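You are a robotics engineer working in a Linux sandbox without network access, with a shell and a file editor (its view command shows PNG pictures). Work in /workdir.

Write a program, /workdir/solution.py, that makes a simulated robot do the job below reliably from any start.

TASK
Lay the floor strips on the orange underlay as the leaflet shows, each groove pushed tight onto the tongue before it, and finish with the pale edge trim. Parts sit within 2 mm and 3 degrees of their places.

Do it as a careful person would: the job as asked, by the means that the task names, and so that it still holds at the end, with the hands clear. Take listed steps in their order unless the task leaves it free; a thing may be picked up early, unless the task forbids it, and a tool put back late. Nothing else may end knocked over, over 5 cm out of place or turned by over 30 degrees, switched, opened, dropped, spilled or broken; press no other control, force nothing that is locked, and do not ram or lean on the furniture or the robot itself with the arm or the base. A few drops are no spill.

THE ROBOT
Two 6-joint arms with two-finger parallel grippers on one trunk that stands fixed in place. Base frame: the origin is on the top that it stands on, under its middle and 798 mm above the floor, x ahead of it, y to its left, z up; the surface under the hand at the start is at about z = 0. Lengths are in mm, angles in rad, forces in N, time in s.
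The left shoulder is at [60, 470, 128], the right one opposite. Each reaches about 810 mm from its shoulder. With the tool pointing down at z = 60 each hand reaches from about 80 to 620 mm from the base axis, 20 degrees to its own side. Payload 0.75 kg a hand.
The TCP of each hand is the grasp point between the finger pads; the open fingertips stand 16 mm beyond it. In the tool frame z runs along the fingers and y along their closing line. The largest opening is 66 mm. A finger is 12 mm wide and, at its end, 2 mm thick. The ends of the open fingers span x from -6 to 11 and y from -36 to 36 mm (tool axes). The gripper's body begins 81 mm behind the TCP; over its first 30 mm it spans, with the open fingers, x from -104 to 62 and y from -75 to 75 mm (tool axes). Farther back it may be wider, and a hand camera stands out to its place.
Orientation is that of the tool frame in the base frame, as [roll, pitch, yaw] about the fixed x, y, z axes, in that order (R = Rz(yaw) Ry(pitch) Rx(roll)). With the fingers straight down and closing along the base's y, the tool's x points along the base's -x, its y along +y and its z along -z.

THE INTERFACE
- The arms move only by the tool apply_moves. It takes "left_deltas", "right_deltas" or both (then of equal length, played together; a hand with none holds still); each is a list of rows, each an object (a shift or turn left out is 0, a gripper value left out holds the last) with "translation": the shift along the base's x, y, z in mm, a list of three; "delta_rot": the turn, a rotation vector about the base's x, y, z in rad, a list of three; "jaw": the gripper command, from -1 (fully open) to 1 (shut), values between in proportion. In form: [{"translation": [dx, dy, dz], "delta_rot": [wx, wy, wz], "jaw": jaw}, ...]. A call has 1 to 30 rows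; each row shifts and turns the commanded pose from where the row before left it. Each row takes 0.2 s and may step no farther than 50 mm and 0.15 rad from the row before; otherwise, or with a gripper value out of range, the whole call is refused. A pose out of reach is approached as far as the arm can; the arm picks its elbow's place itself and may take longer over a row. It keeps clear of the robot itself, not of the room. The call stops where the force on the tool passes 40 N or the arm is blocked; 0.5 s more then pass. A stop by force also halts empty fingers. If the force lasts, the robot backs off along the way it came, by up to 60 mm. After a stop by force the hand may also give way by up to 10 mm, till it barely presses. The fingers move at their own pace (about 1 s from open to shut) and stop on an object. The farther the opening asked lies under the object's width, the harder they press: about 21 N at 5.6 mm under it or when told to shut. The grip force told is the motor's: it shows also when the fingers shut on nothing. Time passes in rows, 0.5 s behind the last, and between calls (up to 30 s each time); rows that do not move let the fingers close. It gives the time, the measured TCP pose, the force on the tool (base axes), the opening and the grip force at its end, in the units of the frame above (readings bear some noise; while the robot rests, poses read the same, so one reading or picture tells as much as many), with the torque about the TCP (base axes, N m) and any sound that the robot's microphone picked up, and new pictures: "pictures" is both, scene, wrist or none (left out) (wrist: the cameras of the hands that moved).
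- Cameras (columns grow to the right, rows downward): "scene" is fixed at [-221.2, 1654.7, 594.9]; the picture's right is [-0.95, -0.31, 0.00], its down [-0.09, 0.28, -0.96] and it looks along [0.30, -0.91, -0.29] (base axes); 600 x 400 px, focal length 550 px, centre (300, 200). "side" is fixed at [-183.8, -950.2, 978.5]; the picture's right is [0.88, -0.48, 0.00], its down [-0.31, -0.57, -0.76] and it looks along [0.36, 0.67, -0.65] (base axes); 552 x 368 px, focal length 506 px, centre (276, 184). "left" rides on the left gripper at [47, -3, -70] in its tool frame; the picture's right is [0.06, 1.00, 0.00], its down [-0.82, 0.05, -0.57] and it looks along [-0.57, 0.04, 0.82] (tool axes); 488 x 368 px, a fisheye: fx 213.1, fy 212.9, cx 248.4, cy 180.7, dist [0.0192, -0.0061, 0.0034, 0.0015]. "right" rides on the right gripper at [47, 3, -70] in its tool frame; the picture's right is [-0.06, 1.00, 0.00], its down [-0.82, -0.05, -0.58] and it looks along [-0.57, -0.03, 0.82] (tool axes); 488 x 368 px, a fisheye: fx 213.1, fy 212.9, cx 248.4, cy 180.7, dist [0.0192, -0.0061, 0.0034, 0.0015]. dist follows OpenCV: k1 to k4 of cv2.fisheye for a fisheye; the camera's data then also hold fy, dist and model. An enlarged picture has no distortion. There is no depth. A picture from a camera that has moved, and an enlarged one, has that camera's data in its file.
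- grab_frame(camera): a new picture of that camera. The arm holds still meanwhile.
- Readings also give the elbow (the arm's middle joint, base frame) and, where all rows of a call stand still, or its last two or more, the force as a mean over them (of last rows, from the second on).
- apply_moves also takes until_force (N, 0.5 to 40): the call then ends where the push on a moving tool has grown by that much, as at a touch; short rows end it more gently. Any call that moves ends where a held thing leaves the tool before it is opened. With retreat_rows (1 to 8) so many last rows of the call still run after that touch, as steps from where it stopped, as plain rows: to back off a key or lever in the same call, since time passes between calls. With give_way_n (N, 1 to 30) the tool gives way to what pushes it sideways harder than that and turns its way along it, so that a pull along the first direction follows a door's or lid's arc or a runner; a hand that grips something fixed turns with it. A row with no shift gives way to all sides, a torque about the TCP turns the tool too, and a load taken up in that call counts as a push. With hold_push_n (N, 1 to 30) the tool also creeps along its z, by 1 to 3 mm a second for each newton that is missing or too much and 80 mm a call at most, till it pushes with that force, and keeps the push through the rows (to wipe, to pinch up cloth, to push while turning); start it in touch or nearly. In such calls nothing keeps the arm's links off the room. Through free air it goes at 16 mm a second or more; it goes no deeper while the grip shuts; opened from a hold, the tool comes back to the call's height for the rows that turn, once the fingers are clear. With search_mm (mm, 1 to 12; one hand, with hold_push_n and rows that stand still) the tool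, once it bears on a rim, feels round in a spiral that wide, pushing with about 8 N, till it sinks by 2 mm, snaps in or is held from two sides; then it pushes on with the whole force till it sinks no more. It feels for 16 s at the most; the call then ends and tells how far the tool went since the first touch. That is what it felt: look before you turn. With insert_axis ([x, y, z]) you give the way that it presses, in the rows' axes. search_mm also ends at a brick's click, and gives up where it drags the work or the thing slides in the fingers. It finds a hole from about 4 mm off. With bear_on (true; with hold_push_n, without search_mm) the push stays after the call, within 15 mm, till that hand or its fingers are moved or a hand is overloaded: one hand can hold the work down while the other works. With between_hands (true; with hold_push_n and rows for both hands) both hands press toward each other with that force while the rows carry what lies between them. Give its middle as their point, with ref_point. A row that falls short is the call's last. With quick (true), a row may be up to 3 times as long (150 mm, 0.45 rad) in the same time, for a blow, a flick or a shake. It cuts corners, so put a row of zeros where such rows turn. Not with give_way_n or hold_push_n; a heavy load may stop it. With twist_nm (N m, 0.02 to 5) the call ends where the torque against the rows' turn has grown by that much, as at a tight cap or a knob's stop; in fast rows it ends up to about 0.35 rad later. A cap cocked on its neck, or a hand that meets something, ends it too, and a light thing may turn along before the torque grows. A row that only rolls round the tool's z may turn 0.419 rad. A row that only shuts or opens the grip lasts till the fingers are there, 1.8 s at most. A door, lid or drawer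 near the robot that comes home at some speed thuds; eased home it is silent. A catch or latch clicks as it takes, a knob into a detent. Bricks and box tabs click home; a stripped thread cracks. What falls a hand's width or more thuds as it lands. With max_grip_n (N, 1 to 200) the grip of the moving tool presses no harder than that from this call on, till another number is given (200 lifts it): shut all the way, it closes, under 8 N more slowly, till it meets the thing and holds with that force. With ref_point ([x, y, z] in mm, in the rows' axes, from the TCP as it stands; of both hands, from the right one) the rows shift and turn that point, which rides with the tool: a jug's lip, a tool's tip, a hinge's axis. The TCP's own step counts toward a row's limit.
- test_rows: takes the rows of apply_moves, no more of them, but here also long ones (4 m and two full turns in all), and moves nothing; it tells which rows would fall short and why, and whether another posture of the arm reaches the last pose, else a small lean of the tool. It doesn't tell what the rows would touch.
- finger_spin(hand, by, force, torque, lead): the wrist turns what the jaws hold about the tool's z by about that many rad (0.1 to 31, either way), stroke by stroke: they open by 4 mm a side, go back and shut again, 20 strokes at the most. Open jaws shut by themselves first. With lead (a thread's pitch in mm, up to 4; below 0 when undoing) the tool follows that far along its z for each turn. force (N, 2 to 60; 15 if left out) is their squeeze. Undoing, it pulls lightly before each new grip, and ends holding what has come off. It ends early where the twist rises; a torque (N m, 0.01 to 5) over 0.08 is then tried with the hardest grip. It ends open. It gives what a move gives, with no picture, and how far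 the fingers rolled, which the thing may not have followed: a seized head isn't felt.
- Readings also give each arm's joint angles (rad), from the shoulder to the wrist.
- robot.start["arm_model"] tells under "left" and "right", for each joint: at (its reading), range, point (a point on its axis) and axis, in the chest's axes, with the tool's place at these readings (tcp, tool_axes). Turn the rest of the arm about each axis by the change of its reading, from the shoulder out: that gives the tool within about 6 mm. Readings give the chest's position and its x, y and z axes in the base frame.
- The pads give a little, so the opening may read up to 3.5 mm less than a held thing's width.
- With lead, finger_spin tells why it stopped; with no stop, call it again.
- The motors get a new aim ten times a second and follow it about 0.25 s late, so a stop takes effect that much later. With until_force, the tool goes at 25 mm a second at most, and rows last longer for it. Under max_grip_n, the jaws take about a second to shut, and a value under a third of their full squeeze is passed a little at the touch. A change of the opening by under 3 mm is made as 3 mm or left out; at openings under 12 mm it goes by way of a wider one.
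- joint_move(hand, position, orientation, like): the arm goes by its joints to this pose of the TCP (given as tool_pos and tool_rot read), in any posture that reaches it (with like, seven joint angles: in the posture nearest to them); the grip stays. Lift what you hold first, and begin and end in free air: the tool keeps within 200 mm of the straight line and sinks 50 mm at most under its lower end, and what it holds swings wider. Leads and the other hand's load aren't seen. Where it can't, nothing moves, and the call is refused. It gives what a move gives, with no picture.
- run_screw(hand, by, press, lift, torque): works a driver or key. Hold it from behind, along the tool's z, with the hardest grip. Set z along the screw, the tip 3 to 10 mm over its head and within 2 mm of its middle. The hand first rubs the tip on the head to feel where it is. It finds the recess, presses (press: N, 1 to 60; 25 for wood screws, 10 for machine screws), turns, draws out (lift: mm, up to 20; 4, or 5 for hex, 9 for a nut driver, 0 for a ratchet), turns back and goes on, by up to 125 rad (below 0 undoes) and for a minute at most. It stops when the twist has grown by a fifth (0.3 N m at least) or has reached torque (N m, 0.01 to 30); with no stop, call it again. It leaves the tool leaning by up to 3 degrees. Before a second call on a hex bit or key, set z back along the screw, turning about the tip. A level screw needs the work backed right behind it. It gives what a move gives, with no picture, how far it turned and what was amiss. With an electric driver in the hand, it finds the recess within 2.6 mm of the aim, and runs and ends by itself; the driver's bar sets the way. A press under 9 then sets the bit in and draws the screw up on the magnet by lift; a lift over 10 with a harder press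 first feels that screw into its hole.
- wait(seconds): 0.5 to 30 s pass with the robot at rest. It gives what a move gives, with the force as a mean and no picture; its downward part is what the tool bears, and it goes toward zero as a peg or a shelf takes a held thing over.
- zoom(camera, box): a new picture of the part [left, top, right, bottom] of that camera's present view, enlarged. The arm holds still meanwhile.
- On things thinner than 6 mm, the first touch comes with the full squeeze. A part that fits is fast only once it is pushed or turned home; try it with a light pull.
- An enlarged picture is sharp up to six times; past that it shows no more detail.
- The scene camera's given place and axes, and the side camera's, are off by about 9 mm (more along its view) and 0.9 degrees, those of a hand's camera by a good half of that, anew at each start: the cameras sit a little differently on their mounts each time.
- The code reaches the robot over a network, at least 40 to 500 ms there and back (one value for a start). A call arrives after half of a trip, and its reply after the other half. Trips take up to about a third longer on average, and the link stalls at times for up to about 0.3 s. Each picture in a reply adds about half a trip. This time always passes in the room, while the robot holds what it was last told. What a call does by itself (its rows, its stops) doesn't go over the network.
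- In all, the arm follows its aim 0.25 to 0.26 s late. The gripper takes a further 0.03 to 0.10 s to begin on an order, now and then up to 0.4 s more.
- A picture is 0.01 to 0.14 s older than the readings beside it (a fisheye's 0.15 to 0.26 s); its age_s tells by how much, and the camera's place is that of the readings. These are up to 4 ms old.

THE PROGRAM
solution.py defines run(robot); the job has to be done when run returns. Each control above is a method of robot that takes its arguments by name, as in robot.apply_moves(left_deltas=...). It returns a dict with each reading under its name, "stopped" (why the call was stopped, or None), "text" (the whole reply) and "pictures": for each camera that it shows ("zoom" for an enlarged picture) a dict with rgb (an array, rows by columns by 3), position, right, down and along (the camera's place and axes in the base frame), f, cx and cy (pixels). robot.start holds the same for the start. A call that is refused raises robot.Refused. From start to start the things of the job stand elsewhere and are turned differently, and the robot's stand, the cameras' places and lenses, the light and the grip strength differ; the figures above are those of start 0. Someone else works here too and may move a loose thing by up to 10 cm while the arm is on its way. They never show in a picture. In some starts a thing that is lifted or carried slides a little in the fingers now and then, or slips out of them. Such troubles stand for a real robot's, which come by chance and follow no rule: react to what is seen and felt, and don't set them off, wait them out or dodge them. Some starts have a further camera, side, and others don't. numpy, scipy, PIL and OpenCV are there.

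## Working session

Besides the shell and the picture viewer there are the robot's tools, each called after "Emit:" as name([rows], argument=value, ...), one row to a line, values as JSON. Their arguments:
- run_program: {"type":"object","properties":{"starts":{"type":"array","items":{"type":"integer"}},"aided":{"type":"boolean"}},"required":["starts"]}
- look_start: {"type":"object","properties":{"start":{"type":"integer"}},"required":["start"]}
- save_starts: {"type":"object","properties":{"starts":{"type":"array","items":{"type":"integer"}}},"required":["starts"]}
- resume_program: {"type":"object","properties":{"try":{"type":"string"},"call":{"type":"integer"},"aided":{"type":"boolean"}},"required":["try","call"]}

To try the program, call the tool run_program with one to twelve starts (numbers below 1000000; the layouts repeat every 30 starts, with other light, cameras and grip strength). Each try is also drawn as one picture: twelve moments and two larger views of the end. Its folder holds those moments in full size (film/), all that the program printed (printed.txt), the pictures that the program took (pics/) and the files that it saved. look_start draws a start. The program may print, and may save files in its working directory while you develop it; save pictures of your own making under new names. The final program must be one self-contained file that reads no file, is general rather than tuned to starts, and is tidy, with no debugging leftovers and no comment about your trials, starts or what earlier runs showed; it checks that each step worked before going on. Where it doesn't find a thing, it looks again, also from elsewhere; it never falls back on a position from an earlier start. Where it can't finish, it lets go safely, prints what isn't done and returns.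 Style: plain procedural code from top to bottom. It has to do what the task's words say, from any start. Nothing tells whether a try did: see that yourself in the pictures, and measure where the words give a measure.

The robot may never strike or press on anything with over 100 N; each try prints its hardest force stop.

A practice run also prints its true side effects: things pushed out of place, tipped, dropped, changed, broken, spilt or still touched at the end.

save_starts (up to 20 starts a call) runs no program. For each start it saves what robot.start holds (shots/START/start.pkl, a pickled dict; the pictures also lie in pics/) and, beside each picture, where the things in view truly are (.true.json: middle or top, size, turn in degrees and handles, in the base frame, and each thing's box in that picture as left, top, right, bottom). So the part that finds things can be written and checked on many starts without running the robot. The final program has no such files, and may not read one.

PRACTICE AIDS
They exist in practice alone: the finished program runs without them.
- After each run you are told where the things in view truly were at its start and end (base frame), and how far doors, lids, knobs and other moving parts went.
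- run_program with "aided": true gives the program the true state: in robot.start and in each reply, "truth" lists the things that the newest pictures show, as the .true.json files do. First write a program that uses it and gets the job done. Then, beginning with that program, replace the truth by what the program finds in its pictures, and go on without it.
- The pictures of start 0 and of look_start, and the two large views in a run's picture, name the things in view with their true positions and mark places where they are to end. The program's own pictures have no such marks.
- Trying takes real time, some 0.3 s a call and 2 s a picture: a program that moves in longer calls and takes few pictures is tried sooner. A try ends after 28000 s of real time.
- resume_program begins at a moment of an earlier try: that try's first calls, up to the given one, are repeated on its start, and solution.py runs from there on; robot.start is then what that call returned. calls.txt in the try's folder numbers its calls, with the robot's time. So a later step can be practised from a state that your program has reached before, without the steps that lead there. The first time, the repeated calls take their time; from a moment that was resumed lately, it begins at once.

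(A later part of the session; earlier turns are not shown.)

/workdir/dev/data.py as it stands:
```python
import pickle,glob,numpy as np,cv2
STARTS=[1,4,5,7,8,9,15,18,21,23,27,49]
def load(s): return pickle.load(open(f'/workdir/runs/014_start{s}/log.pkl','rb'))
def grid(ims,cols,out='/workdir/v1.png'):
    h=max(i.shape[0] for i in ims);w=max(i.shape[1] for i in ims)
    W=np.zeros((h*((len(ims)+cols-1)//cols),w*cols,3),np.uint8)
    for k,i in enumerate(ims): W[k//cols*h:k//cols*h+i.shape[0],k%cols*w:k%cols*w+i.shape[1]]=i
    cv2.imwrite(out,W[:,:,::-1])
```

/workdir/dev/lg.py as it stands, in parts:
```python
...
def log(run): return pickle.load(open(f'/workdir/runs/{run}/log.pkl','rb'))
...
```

```bash
cd /workdir && cat src/f_plan.py src/g_look.py src/h_work.py
```

```text
# ---------------------------------------------------------------- planning

def places():
    """Where the parts belong, in the bay's frame and in the order of laying."""
    found, y = [], STARTER_Y
    for number, row in enumerate(ROWS):
        x = -LENGTH["trim"] / 2
        for index, kind in enumerate(row):
            found.append({"kind": kind, "pose": shift(x + LENGTH[kind] / 2, y - WIDTH[kind] / 2, THICK), "row": number + 1,
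                          "first": index == 0, "last": index == len(row) - 1, "front": y - TONGUE["long"]})
            x += LENGTH[kind]
        y -= WIDTH[row[0]]
    return found


def bodies(job, but=None):
    """What stands in the work area, as poses with the corners of a box."""
    found = [(job["bay"], box(x, y, (-UNDERLAY_Z, z))) for x, y, z in (
        ((-BAY_X, BAY_X), (-BAY_Y, BAY_Y), 0), ((-BAY_X, BAY_X), (WALL_Y, BAY_Y), WALL_Z),
        ((-RAIL_X, RAIL_X), (STARTER_Y - TONGUE["long"], WALL_Y), THICK),
        ((-BAY_X, -RAIL_X), (-BAY_Y, BAY_Y), RAIL_Z), ((RAIL_X, BAY_X), (-BAY_Y, BAY_Y), RAIL_Z))]
    found += [(job["bay"] @ place["pose"], part_box(place["kind"])) for place in job["laid"]]
    return found + [(part["pose"], part_box(part["kind"])) for part in job["loose"] if part is not but]


def hand_points(width):
    """Points on the fingers and the gripper's body, in the tool's frame."""
    points = [(x, side * y, FINGER_TIP - height) for height in (2, 8, 14, 22, 32, 44, 56, 75) for side in (-1, 1)
              for x in (-6 - 0.3 * height, 6 + 0.15 * height) for y in (width / 2, width / 2 + 4 + np.tan(TAPER) * height)]
    return np.array(points + [(x, y, -81) for x in (-104, -50, 0, 62) for y in (-75, -25, 25, 75)] + [(70, 0, -58)], float)


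def crowding(points, obstacles):
    """How deep points reach into obstacles, past the end of the work area and toward the trunk, in all."""
    depth = max((points[:, 0] - 0.5 * points[:, 2]).max() - WORK_X, 0) / 4 + max(TRUNK - np.hypot(*points.T[:2]).min(), 0) / 4
    for pose, corners in obstacles:
        local = (points - pose[:3, 3]) @ pose[:3, :3]
        depth += max(np.minimum(local - corners[0], corners[-1] - local).min(1).max(), 0)
    return depth


def strain(hand, pose, width, obstacles):
    """The cost of working at a pose and of coming down on it; infinite if the arm can't."""
    if not (reachable(hand, pose) and reachable(hand, shift(z=25) @ pose)):
        return np.inf
    stretch = max(np.linalg.norm(wrist_reach(hand, pose)) - 540, 0) / 30
    return stretch ** 2 + crowding(carry(pose, hand_points(width)), obstacles)


def open_width(kind):
    return WIDTH[kind] + TONGUE[kind] + 12


def fingertips(way, lean):
    """The pose of the TCP when the lower corner of the fingertips is level with the origin."""
    return shift(z=4 * abs(np.sin(lean))) @ turn(z=way) @ turn(y=lean) @ DOWN @ shift(z=-FINGER_TIP)


def grips(kind):
    """The ways to hold a part by its long sides, as a cost and the pose of the TCP in the part's frame."""
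    return [(20 * lean ** 2 + abs(x) / 12, shift(x, -TONGUE[kind] / 2, 1 - THICK) @ fingertips(way, lean))
            for x in {"short": (0, -12, 12), "long": (0, -30, 30), "trim": (0, -45, 45)}[kind]
            for way in (0, np.pi) for lean in (0, -0.15, 0.15, -0.3, 0.3, -0.43, -0.55)]


def best_push(job, hand, place):
    """The cost and, in the part's frame, the pose in which shut fingers touch the middle of its front."""
    kind, obstacles = place["kind"], bodies(job)
    options = []
    for roll in (0, 0.2, 0.4, -0.2):
        touch = shift(0, -WIDTH[kind] / 2 - TONGUE[kind] - 2 - 7 * np.tan(TAPER - roll), (3.5 if TONGUE[kind] else 6.0) - THICK) @ turn(x=roll)
        for pose, lean in [(touch @ fingertips(way, lean), lean) for way in (0, np.pi) for lean in (0, -0.15, 0.15, -0.3, 0.3, -0.45)]:
            effort = sum(strain(hand, job["bay"] @ place["pose"] @ shift(y=y) @ pose, 0, obstacles) for y in (-SET_BACK - 8, 6)) / 2
            options.append((effort + 10 * lean ** 2 + 10 * roll ** 2 + (roll < 0), pose))
    return min(options, key=lambda option: option[0])


def pusher(job, hand, place):
    """The cost, hand and pose for pushing a part home that this hand has laid."""
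    options = [(cost + 8 * (other != hand), other, pose) for other in HANDS for cost, pose in [best_push(job, other, place)]]
    return min(options, key=lambda option: option[0])


def entry(place):
    """The pose, in the bay's frame, in which a part is lowered beside the rail or its neighbour.

    The last part of a row is tipped, so that its far end clears the other rail.
    """
    half = LENGTH[place["kind"]] / 2
    near = 2.5 if place["first"] else 5.0
    far = RAIL_Z + 3.5 if place["last"] else near
    return place["pose"] @ shift(6, -SET_BACK, (near + far) / 2) @ turn(y=(near - far) / (2 * half))


def laying_costs(job, hand, place):
    """For each grip, the cost of laying a part with it and pushing it home."""
    push, obstacles = pusher(job, hand, place)[0], bodies(job)
    poses = entry(place), place["pose"] @ shift(-8, -SET_BACK)
    return np.array([push + cost + sum(strain(hand, job["bay"] @ pose @ grip, open_width(place["kind"]) - 5, obstacles) for pose in poses) / 2
                     for cost, grip in grips(place["kind"])])


def holding_costs(hand, kind, pose, obstacles):
    """For each grip, the cost of taking a part up from a pose or putting it down there."""
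    return np.array([strain(hand, pose @ grip, open_width(kind), obstacles) for _, grip in grips(kind)])


def resting_places(job, part, place):
    """Poses in the bay's frame where a part can lie for a while: on the bare underlay or on the finished rows."""
    kind, obstacles = part["kind"], bodies(job, part)
    outline = np.concatenate([np.linspace(part_box(kind, 8)[k], part_box(kind, 8)[k + 4], 15) for k in (0, 2)]) + (0, 0, 1)
    found = []
    for x in (-80, -40, 0, 40, 80):
        for y in (-90, -60, -30, 0, 30, 60):
            for angle in np.arange(4) * np.pi / 2:
                on_rows = y - 28 > place["front"]
                pose = shift(x, y, THICK * (1 + on_rows)) @ turn(z=angle)
                if crowding(carry(job["bay"] @ pose, outline), obstacles) == 0:
                    found.append(pose)
    return found


def plan(job, part, place):
    """Chooses how to bring a part toward its place: (hand, grip, resting place or None if it is laid at once), or None."""
    kind, obstacles = part["kind"], bodies(job, part)
    others = dict(job, loose=[other for other in job["loose"] if other is not part])
    taking = {hand: holding_costs(hand, kind, part["pose"], obstacles) for hand in HANDS}
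    laying = {hand: laying_costs(others, hand, place) for hand in HANDS}
    options = [(taking[hand] + laying[hand], hand, None) for hand in HANDS]
    if min(costs.min() for costs, _, _ in options) > 12:
        awkward = np.array([cost for cost, _ in grips(kind)])
        for spot in resting_places(job, part, place):
            resting = {hand: holding_costs(hand, kind, job["bay"] @ spot, obstacles) for hand in HANDS}
            onward = min((resting[hand] + laying[hand]).min() for hand in HANDS)
            options += [(taking[hand] + awkward + resting[hand] + onward + 10, hand, spot) for hand in HANDS]
    costs, hand, spot = min(options, key=lambda option: option[0].min())
    return (hand, grips(kind)[costs.argmin()][1], spot) if np.isfinite(costs.min()) else None


def viewpoint(hand, target, distance, yaws):
    """A pose in which the fingers point at a target from above, or from as steeply as the arm's reach allows."""
    x, y = (shoulder(hand) - target)[:2] / np.linalg.norm((shoulder(hand) - target)[:2])
    options = [(abs(slant), shift(*target) @ turn(-y * slant, x * slant) @ turn(z=yaw) @ DOWN @ shift(z=-distance))
               for slant in np.arange(-0.3, 0.8, 0.05) for yaw in yaws]
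    options = [(20 * slant + crowding(carry(pose, hand_points(66)), []), pose) for slant, pose in options if reachable(hand, pose)]
    return min(options, key=lambda option: option[0])[1] if options else None


def nearer_hand(pose):
    return "left" if pose[1, 3] > 0 else "right"


# ---------------------------------------------------------------- looking round

def look(job, hand):
    picture = job["robot"].grab_frame(camera=hand)["pictures"][hand]
    return make_view(job["arms"][hand], picture, read_pose(job["reply"], hand), opening(job, hand))


def look_at(job, hand, target, distance, yaws):
    """Takes a picture of a point from about that distance, or None if the hand can't get there."""
    pose = viewpoint(hand, np.array(target, float), distance, yaws)
    return look(job, hand) if pose is not None and travel(job, hand, pose, 66) else None


def enlarge(job, hand, view, points):
    """An enlarged picture of the part of a view in which the points lie."""
    pixels = project(view, points)
    size = view["picture"]["rgb"].shape[1::-1]
    low = np.clip(pixels.min(0), 0, np.subtract(size, 40))
    frame = np.r_[low, np.clip(pixels.max(0), low + 40, size)].round().astype(int).tolist()
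    picture = job["robot"].zoom(camera=hand, box=frame)["pictures"]["zoom"]
    return make_view(job["arms"][hand], picture, read_pose(job["reply"], hand), opening(job, hand))


def find_bay(job, hand, front, near):
    """Looks for the bay from above, from several places if need be.  Gives the view and the pose that it shows, or None."""
    for x, y, yaw in ((0, 0, 0), (60, 60, 0.8), (-50, 0, -0.8), (40, -70, 1.6), (0, 120, -1.6)):
        view = look_at(job, hand, (near[0] + x, near[1] + y * SIDE[hand], UNDERLAY_Z), 210, [yaw * SIDE[hand]])
        if view:
            pose, share, _ = search_bay(view, near, front)
            if share > 0.6 and bay_likeness(view, pose, front) > 0.55:
                return view, pose
    return None


def measure_bay(job):
    """Looks at the empty bay in many postures of both arms, to learn its place and the errors of the arms' readings."""
    front, sightings = places()[0]["front"], []
    for hand in HANDS:
        found = find_bay(job, hand, front, (330, 0) if job["bay"] is None else job["bay"][:2, 3])
        if not found:
            return False
        sightings.append((hand, *found))
        job["bay"] = calibrate(job["arms"], sightings, found[1])
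        for x, y, distance, yaw in ((-20, 10, 100, 1.3), (50, 50, 90, 0.5), (-60, 30, 100, -0.5), (30, 40, 110, -1.6), (40, 50, 130, -2.6)):
            view = look_at(job, hand, job["bay"][:3, 3] + (x, y * SIDE[hand], 0), distance, [yaw * SIDE[hand]])
            if view:
                pose, share, _ = best_bay(view, [job["bay"] @ shift(*way) for way in ((0, 0), (-10, 0), (10, 0), (0, 10), (0, -10))], front)
                if share > 0.6 and bay_likeness(view, pose, front) > 0.6:
                    sightings.append((hand, view, pose))
                    job["bay"] = calibrate(job["arms"], sightings, job["bay"])
    return True


def follow_bay(job, view, place):
    """Corrects the bay's pose by a view; tells whether the view bears that pose out."""
    view = dict(view, clear=view["clear"].copy())
    for pose, corners in bodies(job)[5:]:
        hide(view, carry(pose, corners))
    pose, share, _ = fit_bay(view, job["bay"], place["front"], (5, 3, 2), (4, 4, 1, 0.006, 0.006, 0.02))
    if share > 0.5:
        job["bay"] = level(pose, UNDERLAY_Z)
    return share > 0.5


def in_bay(job, pose):
    return bool((np.abs(difference(job["bay"], pose)[:2]) < (BAY_X, BAY_Y)).all())


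def sighted_parts(job, view, middle, half):
    """The loose parts that a view shows round a point."""
    found = [entry for entry in search_parts(view, middle, half, BOARD_Z + THICK - 2) if not in_bay(job, entry[2])]
    if np.linalg.norm(view["tool"][:2, 3] - job["bay"][:2, 3]) < 200:
        found += [entry for entry in search_parts(view, middle, half, UNDERLAY_Z + THICK + 5) if in_bay(job, entry[2])]
    fixed = [("trim", job["bay"] @ shift(0, STARTER_Y + 14, THICK))] + [(place["kind"], job["bay"] @ place["pose"]) for place in job["laid"]]
    return [(score, kind, pose) for score, kind, pose in found if score > 0.6 and is_wood(view, kind, pose)
            and not any(overlap(kind, pose, *other) and pose[2, 3] < other[1][2, 3] + 7 for other in fixed)]


def note_parts(job, found):
    """Adds newly sighted parts to the list of loose ones."""
    for score, kind, pose in best_apart(found):
        if not any(overlap(kind, pose, part["kind"], part["pose"]) for part in job["loose"]):
            job["loose"].append({"kind": kind, "pose": pose, "score": score, "sided": False})


def survey(job, hand):
    """Looks over one side of the work area, each time in another way, and lists its loose parts afresh."""
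    spots = [[(300, 350, 0), (400, 350, 0), (500, 350, 0)],
             [(330, 60, 1.6), (380, 200, 1.6), (400, 340, 1.6), (400, 480, 1.6)],
             [(220, 250, 0.6), (450, 130, -0.6), (520, 320, 0.6), (400, 520, -0.6), (250, 450, 0)]][job["arms"][hand]["surveys"] % 3]
    job["arms"][hand]["surveys"] += 1
    found = []
    for x, y, yaw in spots:
        target = x, y * SIDE[hand] + job["bay"][1, 3] / 2
        view = look_at(job, hand, (*target, BOARD_Z), 235, [yaw * -SIDE[hand]])
        found += sighted_parts(job, view, target, 300) if view else []
    job["loose"] = [part for part in job["loose"] if nearer_hand(part["pose"]) != hand]
    note_parts(job, found)


def examine(job, part):
    """Looks at a part from close by, to confirm it and to see which side has the groove; tells whether both are known."""
    kind, hand = part["kind"], nearer_hand(part["pose"])
    for _ in range(3):
        yaw = heading(part["pose"])
        view = look_at(job, hand, part["pose"][:3, 3], 120 if kind == "trim" else 75, [yaw, yaw + np.pi])
        job["loose"] = [other for other in job["loose"] if other is not part]
        if not view:
            return False
        found = sighted_parts(job, view, part["pose"][:2, 3], 220)
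        pose, score = fit_part(view, kind, part["pose"])
        found = best_apart(found + [(score, kind, pose)] * bool(score > 0.8))
        same = [entry for entry in found if entry[1] == kind and np.linalg.norm((entry[2] - part["pose"])[:2, 3]) < 115
                and not any(overlap(*entry[1:], other["kind"], other["pose"]) for other in job["loose"])]
        if not same:
            note_parts(job, found)
            return False
        score, _, pose = min(same, key=lambda entry: np.linalg.norm((entry[2] - part["pose"])[:2, 3]))
        moved = np.linalg.norm((pose - part["pose"])[:2, 3])
        part.update(pose=fit_part(view, kind, pose, (3, 2, 1.5), (8, 8, 8, 0.15, 0.15, 0.15))[0], score=score)
        job["loose"].append(part)
        note_parts(job, [entry for entry in found if entry[0] > 0.8])
        if moved < 22:
            side = groove_side(job, hand, view, part)
            part.update(pose=part["pose"] @ turn(z=np.pi * (side < 0)), sided=side != 0)
            return part["sided"]
    return False


# ---------------------------------------------------------------- handling a part

def holds(job, hand, kind):
    return abs(opening(job, hand) - (WIDTH[kind] + TONGUE[kind] - 1)) < 3.5


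def pick(job, hand, part, grip):
    """Takes a part up.  Gives the pose of the TCP in the part's frame, or None if the hand is empty."""
    kind = part["kind"]
    if not travel(job, hand, shift(z=THICK + 12) @ part["pose"] @ grip, open_width(kind)):
        return None
    pose, score = fit_part(look(job, hand), kind, part["pose"], freedom=(3, 4, 3, 0.03, 0.03, 0.06))
    if score < 0.55 or np.abs(difference(part["pose"], pose)[:3]).max() > 7:
        return None
    goal = pose @ grip
    if abs(difference(tool(job, hand), goal)[1]) > 2.5:
        move(job, hand, shift(z=THICK + 6) @ goal)
    if not move(job, hand, goal, 8) or tool(job, hand)[2, 3] > goal[2, 3] + 5:
        return None
    if tool(job, hand)[2, 3] > goal[2, 3] + 1.5:
        move(job, hand, shift(z=goal[2, 3] - tool(job, hand)[2, 3]) @ goal, touching=True)
    set_jaws(job, hand, 0)
    if not holds(job, hand, kind):
        set_jaws(job, hand, open_width(kind))
        return None
    x, _, z, _, pitch, _ = difference(pose, tool(job, hand) @ np.linalg.inv(grip))
    return shift(x, 0, z) @ turn(y=pitch) @ grip


def hover(job, hand, kind, grip, target):
    """Carries a part to above a pose in the bay and looks at it there.  Gives the view and the grip as it now is, or None."""
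    if not travel(job, hand, raised(job["bay"] @ target @ grip)) or not holds(job, hand, kind):
        return None
    view = look(job, hand)
    pose, score = fit_part(view, kind, view["tool"] @ np.linalg.inv(grip), (9, 6, 4, 2.5, 1.5), (6, 2, 1.5, 0.02, 0.06, 0.02))
    hide(view, carry(pose, part_box(kind, 2)))
    return view, np.linalg.inv(pose) @ view["tool"] if score > 0.45 else grip


def release(job, hand, kind, grip):
    """Lets go of a part and lifts the hand off it.  Gives the pose in which it was left."""
    pose = tool(job, hand) @ np.linalg.inv(grip)
    set_jaws(job, hand, open_width(kind) - 4)
    move(job, hand, shift(z=30) @ tool(job, hand), 12)
    return pose


def rest(job, hand, kind, grip, spot):
    """Lowers the held part onto a resting place; tells whether it is still held there."""
    goal = job["bay"] @ spot @ grip
    return move(job, hand, shift(z=8) @ goal, 15) and move(job, hand, shift(z=-1.5) @ goal, 5, touching=True) and holds(job, hand, kind)


def insert(job, hand, place, grip):
    """Lowers the held part into its row and slides it up to the rail or its neighbour; tells whether it lies flat there."""
    bay, kind = job["bay"], place["kind"]
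    for _ in range(3):
        goal = bay @ entry(place) @ grip
        if not (move(job, hand, shift(z=16) @ goal, 15) and move(job, hand, goal, 6) and holds(job, hand, kind)):
            return False
        if tool(job, hand)[2, 3] < goal[2, 3] + 4 and shove(job, hand, -bay[:3, 0], 6, 17):
            pressed = difference(bay @ place["pose"], job["arms"][hand]["goal"] @ np.linalg.inv(grip))[0]
            move(job, hand, bay @ place["pose"] @ shift(pressed + 1, -SET_BACK, -2.5) @ grip, 4, touching=True)
            x, _, z, _, _, _ = difference(bay @ place["pose"], tool(job, hand) @ np.linalg.inv(grip))
            if z < 2.5 and abs(x) < 7:
                return holds(job, hand, kind)
        move(job, hand, shift(z=20) @ tool(job, hand))
    return False


def lies_in_row(job, hand, place, part):
    """Looks whether a part that was just let go lies flat before its place."""
    move(job, hand, raised(tool(job, hand)), width=66)
    view = look(job, hand)
    part["pose"], score = fit_part(view, part["kind"], job["bay"] @ place["pose"] @ shift(-1, -SET_BACK), freedom=(4, 4, 3, 0.03, 0.06, 0.06))
    x, y, z, _, pitch, yaw = difference(job["bay"] @ place["pose"], part["pose"])
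    return score > 0.5 and abs(x) < 4 and abs(y + SET_BACK) < 7 and z + abs(pitch) * LENGTH[part["kind"]] / 2 < 6 and abs(yaw) < 0.1


def push_home(job, hand, place, part):
    """Pushes a part's groove onto the tongue before it with the shut fingers, till the seam is seen to be tight."""
    _, hand, touch = pusher(job, hand, place)
    gap = -difference(job["bay"] @ place["pose"], part["pose"])[1]
    for lag in (4.0, 6.0, 8.0):
        start = job["bay"] @ place["pose"] @ shift(y=-gap - 7) @ touch
        if travel(job, hand, shift(z=22) @ start, 0) and move(job, hand, start, 8):
            if abs(tool(job, hand)[2, 3] - start[2, 3]) > 1.5:
                move(job, hand, start)
            shove(job, hand, job["bay"][:3, 1], gap + 5, gap + 14, lag)
            move(job, hand, shift(*-5 * job["bay"][:3, 1]) @ tool(job, hand))
        gap = seam_gap(job, hand, place)
        if gap < 1.0:
            return True
    return False


def lay(job, place):
    """Fetches a part of the right kind and lays it in a place; tells whether it ended there."""
    kind, doubts = place["kind"], []
    for _ in range(16):
        stock = [part for part in job["loose"] if part["kind"] == kind]
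        costs = [min(holding_costs(hand, kind, part["pose"], bodies(job, part)).min() for hand in HANDS) - 20 * part["score"]
                 - 100 * in_bay(job, part["pose"]) + 60 * sum(np.linalg.norm((part["pose"] - pose)[:2, 3]) < 20 for pose in doubts) for part in stock]
        if not stock or min(costs) > 90:
            doubts = doubts[::2]
            survey(job, min(HANDS, key=lambda hand: job["arms"][hand]["surveys"]))
            continue
        part = stock[np.argmin(costs)]
        route = plan(job, part, place) if part["sided"] or examine(job, part) else None
        grip = route and pick(job, route[0], part, route[1])
        if grip is None:
            doubts.append(part["pose"])
            part["sided"] = False
            continue
        hand, _, spot = route
        job["loose"] = [other for other in job["loose"] if other is not part]
        seen = hover(job, hand, kind, grip, entry(place) if spot is None else spot)
        if seen:
            view, grip = seen
            follow_bay(job, view, place)
        placed = seen and (insert(job, hand, place, grip) if spot is None else rest(job, hand, kind, grip, spot))
        if not placed and holds(job, hand, kind):
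            spot = resting_places(job, part, place)[0]
            placed = hover(job, hand, kind, grip, spot) and rest(job, hand, kind, grip, spot)
        pose = release(job, hand, kind, grip)
        part.update(pose=level(pose, UNDERLAY_Z + spot[2, 3] if placed and spot is not None else UNDERLAY_Z + THICK), sided=bool(placed))
        if placed and spot is None and lies_in_row(job, hand, place, part):
            return push_home(job, hand, place, part)
        job["loose"].append(part)
    return False


def run(robot):
    job = {"robot": robot, "reply": robot.start, "bay": None, "loose": [], "laid": [], "arms": {}}
    for hand in HANDS:
        job["arms"][hand] = {"hand": hand, "offsets": np.zeros(6), "mount_error": np.eye(4), "lead": np.zeros((2, 6)), "surveys": 0,
                             "command": read_pose(robot.start, hand), "goal": read_pose(robot.start, hand), "known": False, "parked": False}
    if measure_bay(job):
        for hand in HANDS[::-1]:
            survey(job, hand)
        for place in places():
            if not lay(job, place):
                break
            job["laid"].append(place)
    for hand in HANDS:
        park(job, hand)
    for place in places()[len(job["laid"]):]:
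        print(f"Not done: the {place['kind']} part of row {place['row']} is not in its place.")
```

```bash
cd /workdir && cat dev/hook_log.py dev/hook_aid.py dev/hook_data.py dev/lg.py dev/t8.py dev/t9.py dev/t10.py dev/t11.py dev/build.sh; ls runs; ls runs/016_start31; head -c 3000 runs/016_start31/out.txt
```

```text
# ======================= development only
import pickle, time, traceback
OUT = open('out.txt', 'w'); LOG = []; DEV = {}
np.set_printoptions(precision=1, suppress=True, linewidth=200)
def say(*a): print('t%.0f' % DEV['job']['reply']['t'] if 'job' in DEV else '', *a, file=OUT, flush=True)
def six(d): return np.array(d) * [1, 1, 1, 57.3, 57.3, 57.3]
def short(x):
    if isinstance(x, np.ndarray) and x.shape == (4, 4): return '[%.1f %.1f %.1f y%.0f]' % (*x[:3, 3], np.degrees(heading(x)))
    if isinstance(x, dict): return '{%s %s}' % (x.get('kind', ''), short(x['pose']) if 'pose' in x else '')
    if isinstance(x, (tuple, list)): return '(' + ' '.join(short(y) for y in x[:4]) + ')'
    if isinstance(x, float): return '%.2f' % x
    return str(x)
def pack(view):
    v = {k: x for k, x in view.items() if k not in ('image', 'clear')}
    v['picture'] = dict(view['picture'], rgb=cv2.imencode('.png', view['picture']['rgb'])[1]); v['clear'] = cv2.imencode('.png', view['clear'])[1]
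    return v
def record(tag, view, **kw):
    job = DEV['job']
    LOG.append(dict(tag=tag, view=pack(view), t=job['reply']['t'], bay=job['bay'], laid=len(job['laid']), truth=DEV.get('truth'), call=DEV['calls'], **kw))
def trace(name):
    f = globals()[name]
    def g(*a, **k):
        DEV['job'] = a[0]; DEV.setdefault('stack', []).append(name)
        r = f(*a, **k); DEV['stack'].pop()
        say(' ' * len(DEV['stack']) + name, *[short(x) for x in a[1:]], '->', short(r), '#%d' % DEV['calls']); return r
    globals()[name] = g
for name in 'find_bay measure_bay survey examine plan pick hover rest insert lies_in_row push_home lay'.split(): trace(name)
_look, _enlarge, _move, _play, _fit_part, _follow_bay, _survey, _run = look, enlarge, move, play, fit_part, follow_bay, survey, run
def look(job, hand):
    v = _look(job, hand); record(DEV['stack'][-1] if DEV['stack'] else '', v, hand=hand); return v
def enlarge(job, hand, view, points):
    v = _enlarge(job, hand, view, points); record('zoom', v, hand=hand); return v
def play(job, hand, rows):
    ok = _play(job, hand, rows)
    if not ok: say('   STOP', job['reply']['stopped'], [l for l in job['reply']['text'].split('\n') if 'reach' in l])
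    return ok
def move(job, hand, goal, step=35.0, touching=False, width=None):
    ok = _move(job, hand, goal, step, touching, width)
    if DEV['stack'] and DEV['stack'][-1] in ('pick', 'insert', 'push_home', 'rest') and goal[2, 3] < 80:
        e = (tool(job, hand) - goal)[:3, 3]
        if DEV['stack'][-1] != 'pick': e = e @ job['bay'][:3, :3]
        say('      .', hand[0], 'T' if touching else 'f', goal[:3, 3], 'err', e, six(difference(goal, tool(job, hand)))[3:], 'F', np.array(job['reply'][hand + '_wrist_force']) @ job['bay'][:3, :3], 'op', opening(job, hand))
    return ok
def fit_part(view, kind, pose, *a, **k):
    r = _fit_part(view, kind, pose, *a, **k)
    if DEV['stack'] and DEV['stack'][-1] in ('pick', 'hover', 'lies_in_row'):
        say('     fit', six(difference(pose, r[0])), '%.2f' % r[1]); LOG[-1].update(kind=kind, guess=pose, pose=r[0])
    return r
def follow_bay(job, view, place):
    b = job['bay']; r = _follow_bay(job, view, place); say('     bay', six(difference(b, job['bay']))[[0, 1, 5]], r); return r
def survey(job, hand):
    _survey(job, hand); say('   loose', *['%s%.2f(%d,%d,%d)' % (p['kind'][0], p['score'], *p['pose'][:3, 3]) for p in job['loose']])
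class Spy:
    def __init__(self, robot): self.robot = robot; self.start = robot.start; self.Refused = robot.Refused; DEV['calls'] = 0
    def __getattr__(self, name):
        def call(**k):
            r = getattr(self.robot, name)(**k); DEV['calls'] += 1
            if r.get('truth') is not None and name == 'grab_frame': DEV['truth'] = r['truth']
            return r
        return call
def run(robot):
    try: _run(Spy(robot))
    except Exception: say(traceback.format_exc()); print(traceback.format_exc()[-600:])
    say('END'); pickle.dump(LOG, open('log.pkl', 'wb'))
def true_part(part):
    c = [t for t in DEV['truth'] if ('trim' if part['kind'] == 'trim' else part['kind'] + ' floor') in t['name']]
    return min(c, key=lambda t: np.linalg.norm(np.array(t['centre'][:2]) - part['pose'][:2, 3]))
def groove_side(job, hand, view, part):
    t = true_part(part); side = 1 if np.cos(np.radians(t['yaw'] - 90) - heading(part['pose'])) > 0 else -1
    LOG[-1].update(kind=part['kind'], pose=part['pose'], side=side)
    if part['kind'] != 'trim':
        enlarge(job, hand, view, carry(part['pose'], box((-42, 42), (-42, 42), (0,)))); LOG[-1].update(tag='tongue', kind=part['kind'], pose=part['pose'], side=side)
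    else:
        for s in (-1, 1):
            for slant in (0.65, 0.9):
                poses = [part['pose'] @ shift(0, s * 120 * np.sin(slant), 120 * np.cos(slant) - 55) @ turn(x=-s * r) @ turn(z=w) @ DOWN for r in (0.2, 0, -0.2) for w in (0, np.pi)]
                poses = [raised(p, 95) for p in poses]; poses = [p for p in poses if reachable(hand, p)]
                if poses and travel(job, hand, poses[0]):
                    v = look(job, hand); LOG[-1].update(tag='flank', kind='trim', pose=part['pose'], side=side, s=s)
                    enlarge(job, hand, v, carry(part['pose'], box((-45, 45), (-25, 25), (-20, 5)))); LOG[-1].update(tag='flankzoom', kind='trim', pose=part['pose'], side=side, s=s)
    return side
def seam_gap(job, hand, place):
    home = job['bay'] @ place['pose']; yaw = heading(home)
    view = look_at(job, hand, home[:3, 3], 65, [yaw, yaw + np.pi]); follow_bay(job, view, place)
    LOG[-1].update(tag='seam', place=place)
    t = true_part(dict(kind=place['kind'], pose=home)); b = [x for x in DEV['truth'] if 'bay' in x['name']][0]
    enlarge(job, hand, view, carry(job['bay'] @ place['pose'], box((-40, 40), (-35, 35), (0,)))); LOG[-1].update(tag='seamzoom', place=place)
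    d = carry(np.linalg.inv(shift(*b['centre'][:2], 32) @ turn(z=np.radians(b['yaw']))), t['centre']) - place['pose'][:3, 3] + (0, TONGUE[place['kind']] / 2, 7.5)
    say('     TRUE off', d, 'yaw', (t['yaw'] - 90 - b['yaw'] + 180) % 360 - 180, 'tilt', t['tilt'], 'bay', b['centre'], b['yaw'])
    return max(-d[1] - 1.2, 0)
def _run(robot):
    job = {"robot": robot, "reply": robot.start, "bay": None, "loose": [], "laid": [], "arms": {}}
    for hand in HANDS:
        job["arms"][hand] = {"hand": hand, "offsets": np.zeros(6), "mount_error": np.eye(4), "lead": np.zeros((2, 6)), "surveys": 0,
                             "command": read_pose(robot.start, hand), "goal": read_pose(robot.start, hand), "known": False, "parked": False}
    if not measure_bay(job): return
    T = {(t['name'], tuple(t['centre'])): t for t in robot.start['truth']}
    for hand in HANDS[::-1]:
        survey(job, hand)
        DEV['stack'] = ['examine']
        P = [t for t in T.values() if ('strip' in t['name'] or 'trim' in t['name']) and (t['centre'][1] - job['bay'][1, 3]) * SIDE[hand] > 0]
        for k, t in enumerate(P):
            kind = 'trim' if 'trim' in t['name'] else t['name'].split()[0]
            pose = shift(*t['centre']) @ turn(z=np.radians(t['yaw'] - 90)) @ shift(0, TONGUE[kind] / 2, 7.5)
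            yaw = heading(pose) + np.pi * (k % 2)
            view = look_at(job, hand, pose[:3, 3], 120 if kind == 'trim' else 75, [yaw, yaw + np.pi])
            if view is None: say('no view', t); continue
            LOG[-1].update(target=t)
            f = [e for e in sighted_parts(job, view, pose[:2, 3], 200) if e[1] == kind and overlap(kind, pose, *e[1:])]
            if not f: say('missed', t)
            n = len(LOG)
            groove_side(job, hand, view, dict(kind=kind, pose=f[0][2] if f else pose))
            for e in LOG[n:]: e['target'] = t
        DEV['stack'] = []
import sys,time,pickle,glob; sys.path.insert(0,'/workdir/dev')
from data import grid
for f in sorted(glob.glob('/workdir/src/[a-h]_*.py')): exec(open(f).read())
np.set_printoptions(precision=2,suppress=True,linewidth=200)
def six(d): return np.array(d)*[1,1,1,57.3,57.3,57.3]
def log(run): return pickle.load(open(f'/workdir/runs/{run}/log.pkl','rb'))
def V(e):
    v=dict(e['view']);v['picture']=dict(v['picture'],rgb=cv2.imdecode(v['picture']['rgb'],1));v['clear']=cv2.imdecode(v['clear'],0)
    v['image']=cv2.GaussianBlur(v['picture']['rgb'].astype(np.float32),(0,0),.7);return v
def show(v,items=(),k=1,gain=None,txt=''):
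    im=v['picture']['rgb'].copy()
    if gain: im=np.clip(255*(im/255.)**gain,0,255).astype(np.uint8)
    im[v['clear']==0]=im[v['clear']==0]*.7+[0,0,50]
    if k!=1: im=cv2.resize(im,None,fx=k,fy=k,interpolation=cv2.INTER_CUBIC)
    for pose,sites,col in items:
        for q in project(v,carry(pose,sites[:,:3])): cv2.circle(im,(int((q[0]+.5)*k*16),int((q[1]+.5)*k*16)),20,col,-1,cv2.LINE_AA,4)
    cv2.putText(im,txt,(4,14),0,.5,(255,255,255));return im
from lg import *
L=log('015_start4');ims=[]
for e in [e for e in L if e['tag']=='pick' and round(e['t']) in (112,121,261,274,430,442,453)]+[e for e in L if e['tag']=='hover' and round(e['t']) in (163,208)]:
    v=V(e);S=part_sites(e['kind']);ims.append(show(v,[(e['guess'],S,(255,0,0)),(e['pose'],S,(0,255,255))],1.2,.7,txt='t%.0f'%e['t']))
grid(ims,3)
from lg import *
ims=[]
for r in ('015_start4','015_start2'):
    L=log(r)
    E=[e for e in L if e['tag']=='tongue'][:7]+[e for e in L if e['tag']=='seamzoom'][:2]
    for e in E:
        v=V(e);ims.append(cv2.resize(show(v,[],1,.7,txt='%s t%.0f %s'%(r,e['t'],v['picture']['rgb'].shape)),(320,320),interpolation=cv2.INTER_AREA))
    print([ (e['view']['picture']['f'],V(e)['image'].shape) for e in E[:3]])
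grid(ims,6)
from lg import *
ims=[]
for r in sorted(glob.glob('/workdir/runs/016_*')):
    L=log(r.split('/')[-1]);row=[]
    for e in [e for e in L if e['tag']=='flankzoom']:
        v=V(e);s=e['s'];p=e['pose']
        x,z=np.meshgrid(np.arange(-30,30,.3),np.arange(6,-21,-.25))
        im=sample(v['image'],project(v,carry(p,np.stack([x,0*x+14*s,z],-1))))
        im=np.clip(255*(im/255)**.6,0,255).astype(np.uint8)
        eye=carry(np.linalg.inv(p),v['camera'][:3,3])
        cv2.putText(im,'%s %s %d'%(r[-2:],'G' if s==e['side'] else 'plain',np.degrees(np.arctan2(abs(eye[1])-14,eye[2]+7))),(2,12),0,.45,(0,0,255));row.append(im)
    ims+=row+[np.zeros((10,10,3),np.uint8)]*(4-len(row))
grid(ims,8)
from lg import *
def kind_of(t): return 'trim' if 'trim' in t['name'] else t['name'].split()[0]
def ppose(t):
    k=kind_of(t); return shift(*t['centre'])@turn(z=np.radians(t['yaw']-90))@shift(0,TONGUE[k]/2,7.5)
if __name__=='__main__':
    ims=[]
    for r,t0,z in (('016_start40',90,22),('016_start45',85,22),('016_start48',117,22),('016_start53',105,22),('015_start2',500,52),('015_start2',504,22)):
        e=[e for e in log(r) if e['tag']=='examine' and abs(e['t']-t0)<1][0];v=V(e)
        f=search_parts(v,v['tool'][:2,3],200,z);print(r,[(round(s,2),k,p[:3,3].round(),is_wood(v,k,p)) for s,k,p in f])
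        ims.append(show(v,[(p,part_sites(k),(0,255,255)) for s,k,p in f],1.2,.8))
    grid(ims,3)
#!/bin/bash
cd /workdir; cat src/[a-h]_*.py "$@" > solution.py; python3 -m py_compile solution.py && wc -l solution.py; rm -rf __pycache__
002_start1
004_start0
005_start0
006_start2
007_start2
007_start3
007_start6
008_start2
008_start3
008_start6
008_start7
009_start2
010_start2
011_start2
012_start2
013_start2
014_start1
014_start15
014_start18
014_start21
014_start23
014_start27
014_start4
014_start49
014_start5
014_start7
014_start8
014_start9
015_start2
015_start4
016_start31
016_start35
016_start37
016_start38
016_start39
016_start40
016_start42
016_start45
016_start48
016_start53
calls.txt
film
film.png
log.pkl
out.txt
pics
printed.txt
solution.py
t4  find_bay right 87.00 (330 0) -> ({ } [408.6 -10.4 23.6 y179]) #4
t26  find_bay left 87.00 [399.6   3.3] -> ({ } [385.5 -6.2 32.9 y179]) #17
t42 measure_bay -> True #27
t50 survey left -> None #33
t50    loose s1.00(397,370,22) s1.00(517,327,25) s1.00(289,300,24) s1.00(369,481,20) t0.80(432,190,22)
t92 survey right -> None #66
t92    loose s1.00(397,370,22) s1.00(517,327,25) s1.00(289,300,24) s1.00(369,481,20) t0.80(432,190,22) l1.00(294,-192,25) l1.00(295,-272,24) l1.00(471,-392,24) l1.00(483,-284,25) l1.00(463,-193,24) l0.82(296,-405,27)
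t121 END
```

View /workdir/start0/pics/000_side.png

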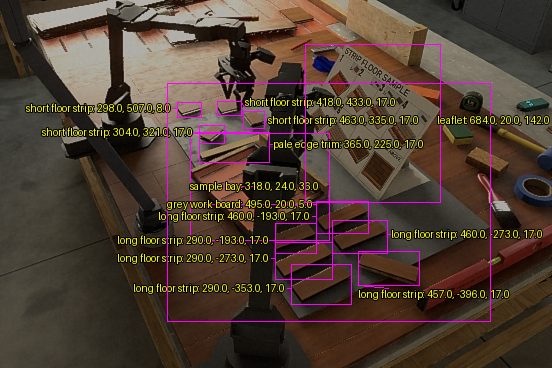

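```bash
cd /workdir/dev && python3 t9.py && python3 - <<'E'
import json,glob,numpy as np
T=[]
for f in sorted(glob.glob('/workdir/shots/*/*.true.json'))[:2]: print(f)
import pickle
from lg import *
L=log('016_start31');print(L[-1]['truth'][:3]);print([(e['tag'],round(e['t'])) for e in L])
E
```

```text
[(740.0, (488, 488, 3)), (706.9, (488, 488, 3)), (670.4, (488, 488, 3))]
[(703.8, (488, 488, 3)), (734.0, (488, 488, 3)), (714.9, (488, 488, 3))]
[{'name': 'sample bay', 'centre': [396.0, -2.0, 36.0], 'size': [312.0, 265.0, 53.0], 'yaw': 179.0, 'tilt': 0, 'foot_top_z': [9.0, 62.0]}, {'name': 'long floor strip', 'centre': [290.0, -193.0, 17.0], 'size': [50.0, 140.0, 15.0], 'yaw': -92.0, 'tilt': 0, 'foot_top_z': [9.0, 24.0]}, {'name': 'long floor strip', 'centre': [290.0, -273.0, 17.0], 'size': [50.0, 140.0, 15.0], 'yaw': -89.0, 'tilt': 0, 'foot_top_z': [9.0, 24.0]}]
[('find_bay', 4), ('measure_bay', 8), ('measure_bay', 11), ('measure_bay', 14), ('measure_bay', 17), ('measure_bay', 20), ('find_bay', 26), ('measure_bay', 30), ('measure_bay', 32), ('measure_bay', 35), ('measure_bay', 38), ('measure_bay', 42), ('survey', 47), ('survey', 49), ('survey', 50), ('examine', 55), ('tongue', 55), ('examine', 58), ('tongue', 58), ('examine', 61), ('tongue', 61), ('examine', 64), ('tongue', 64), ('examine', 68), ('flank', 70), ('flankzoom', 70), ('flank', 76), ('flankzoom', 76), ('flank', 82), ('flankzoom', 82), ('flank', 84), ('flankzoom', 84), ('survey', 88), ('survey', 90), ('survey', 92), ('examine', 98), ('tongue', 98), ('examine', 104), ('tongue', 104), ('examine', 108), ('tongue', 108), ('examine', 113), ('tongue', 113), ('examine', 119), ('tongue', 119), ('examine', 121), ('tongue', 121)]
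```

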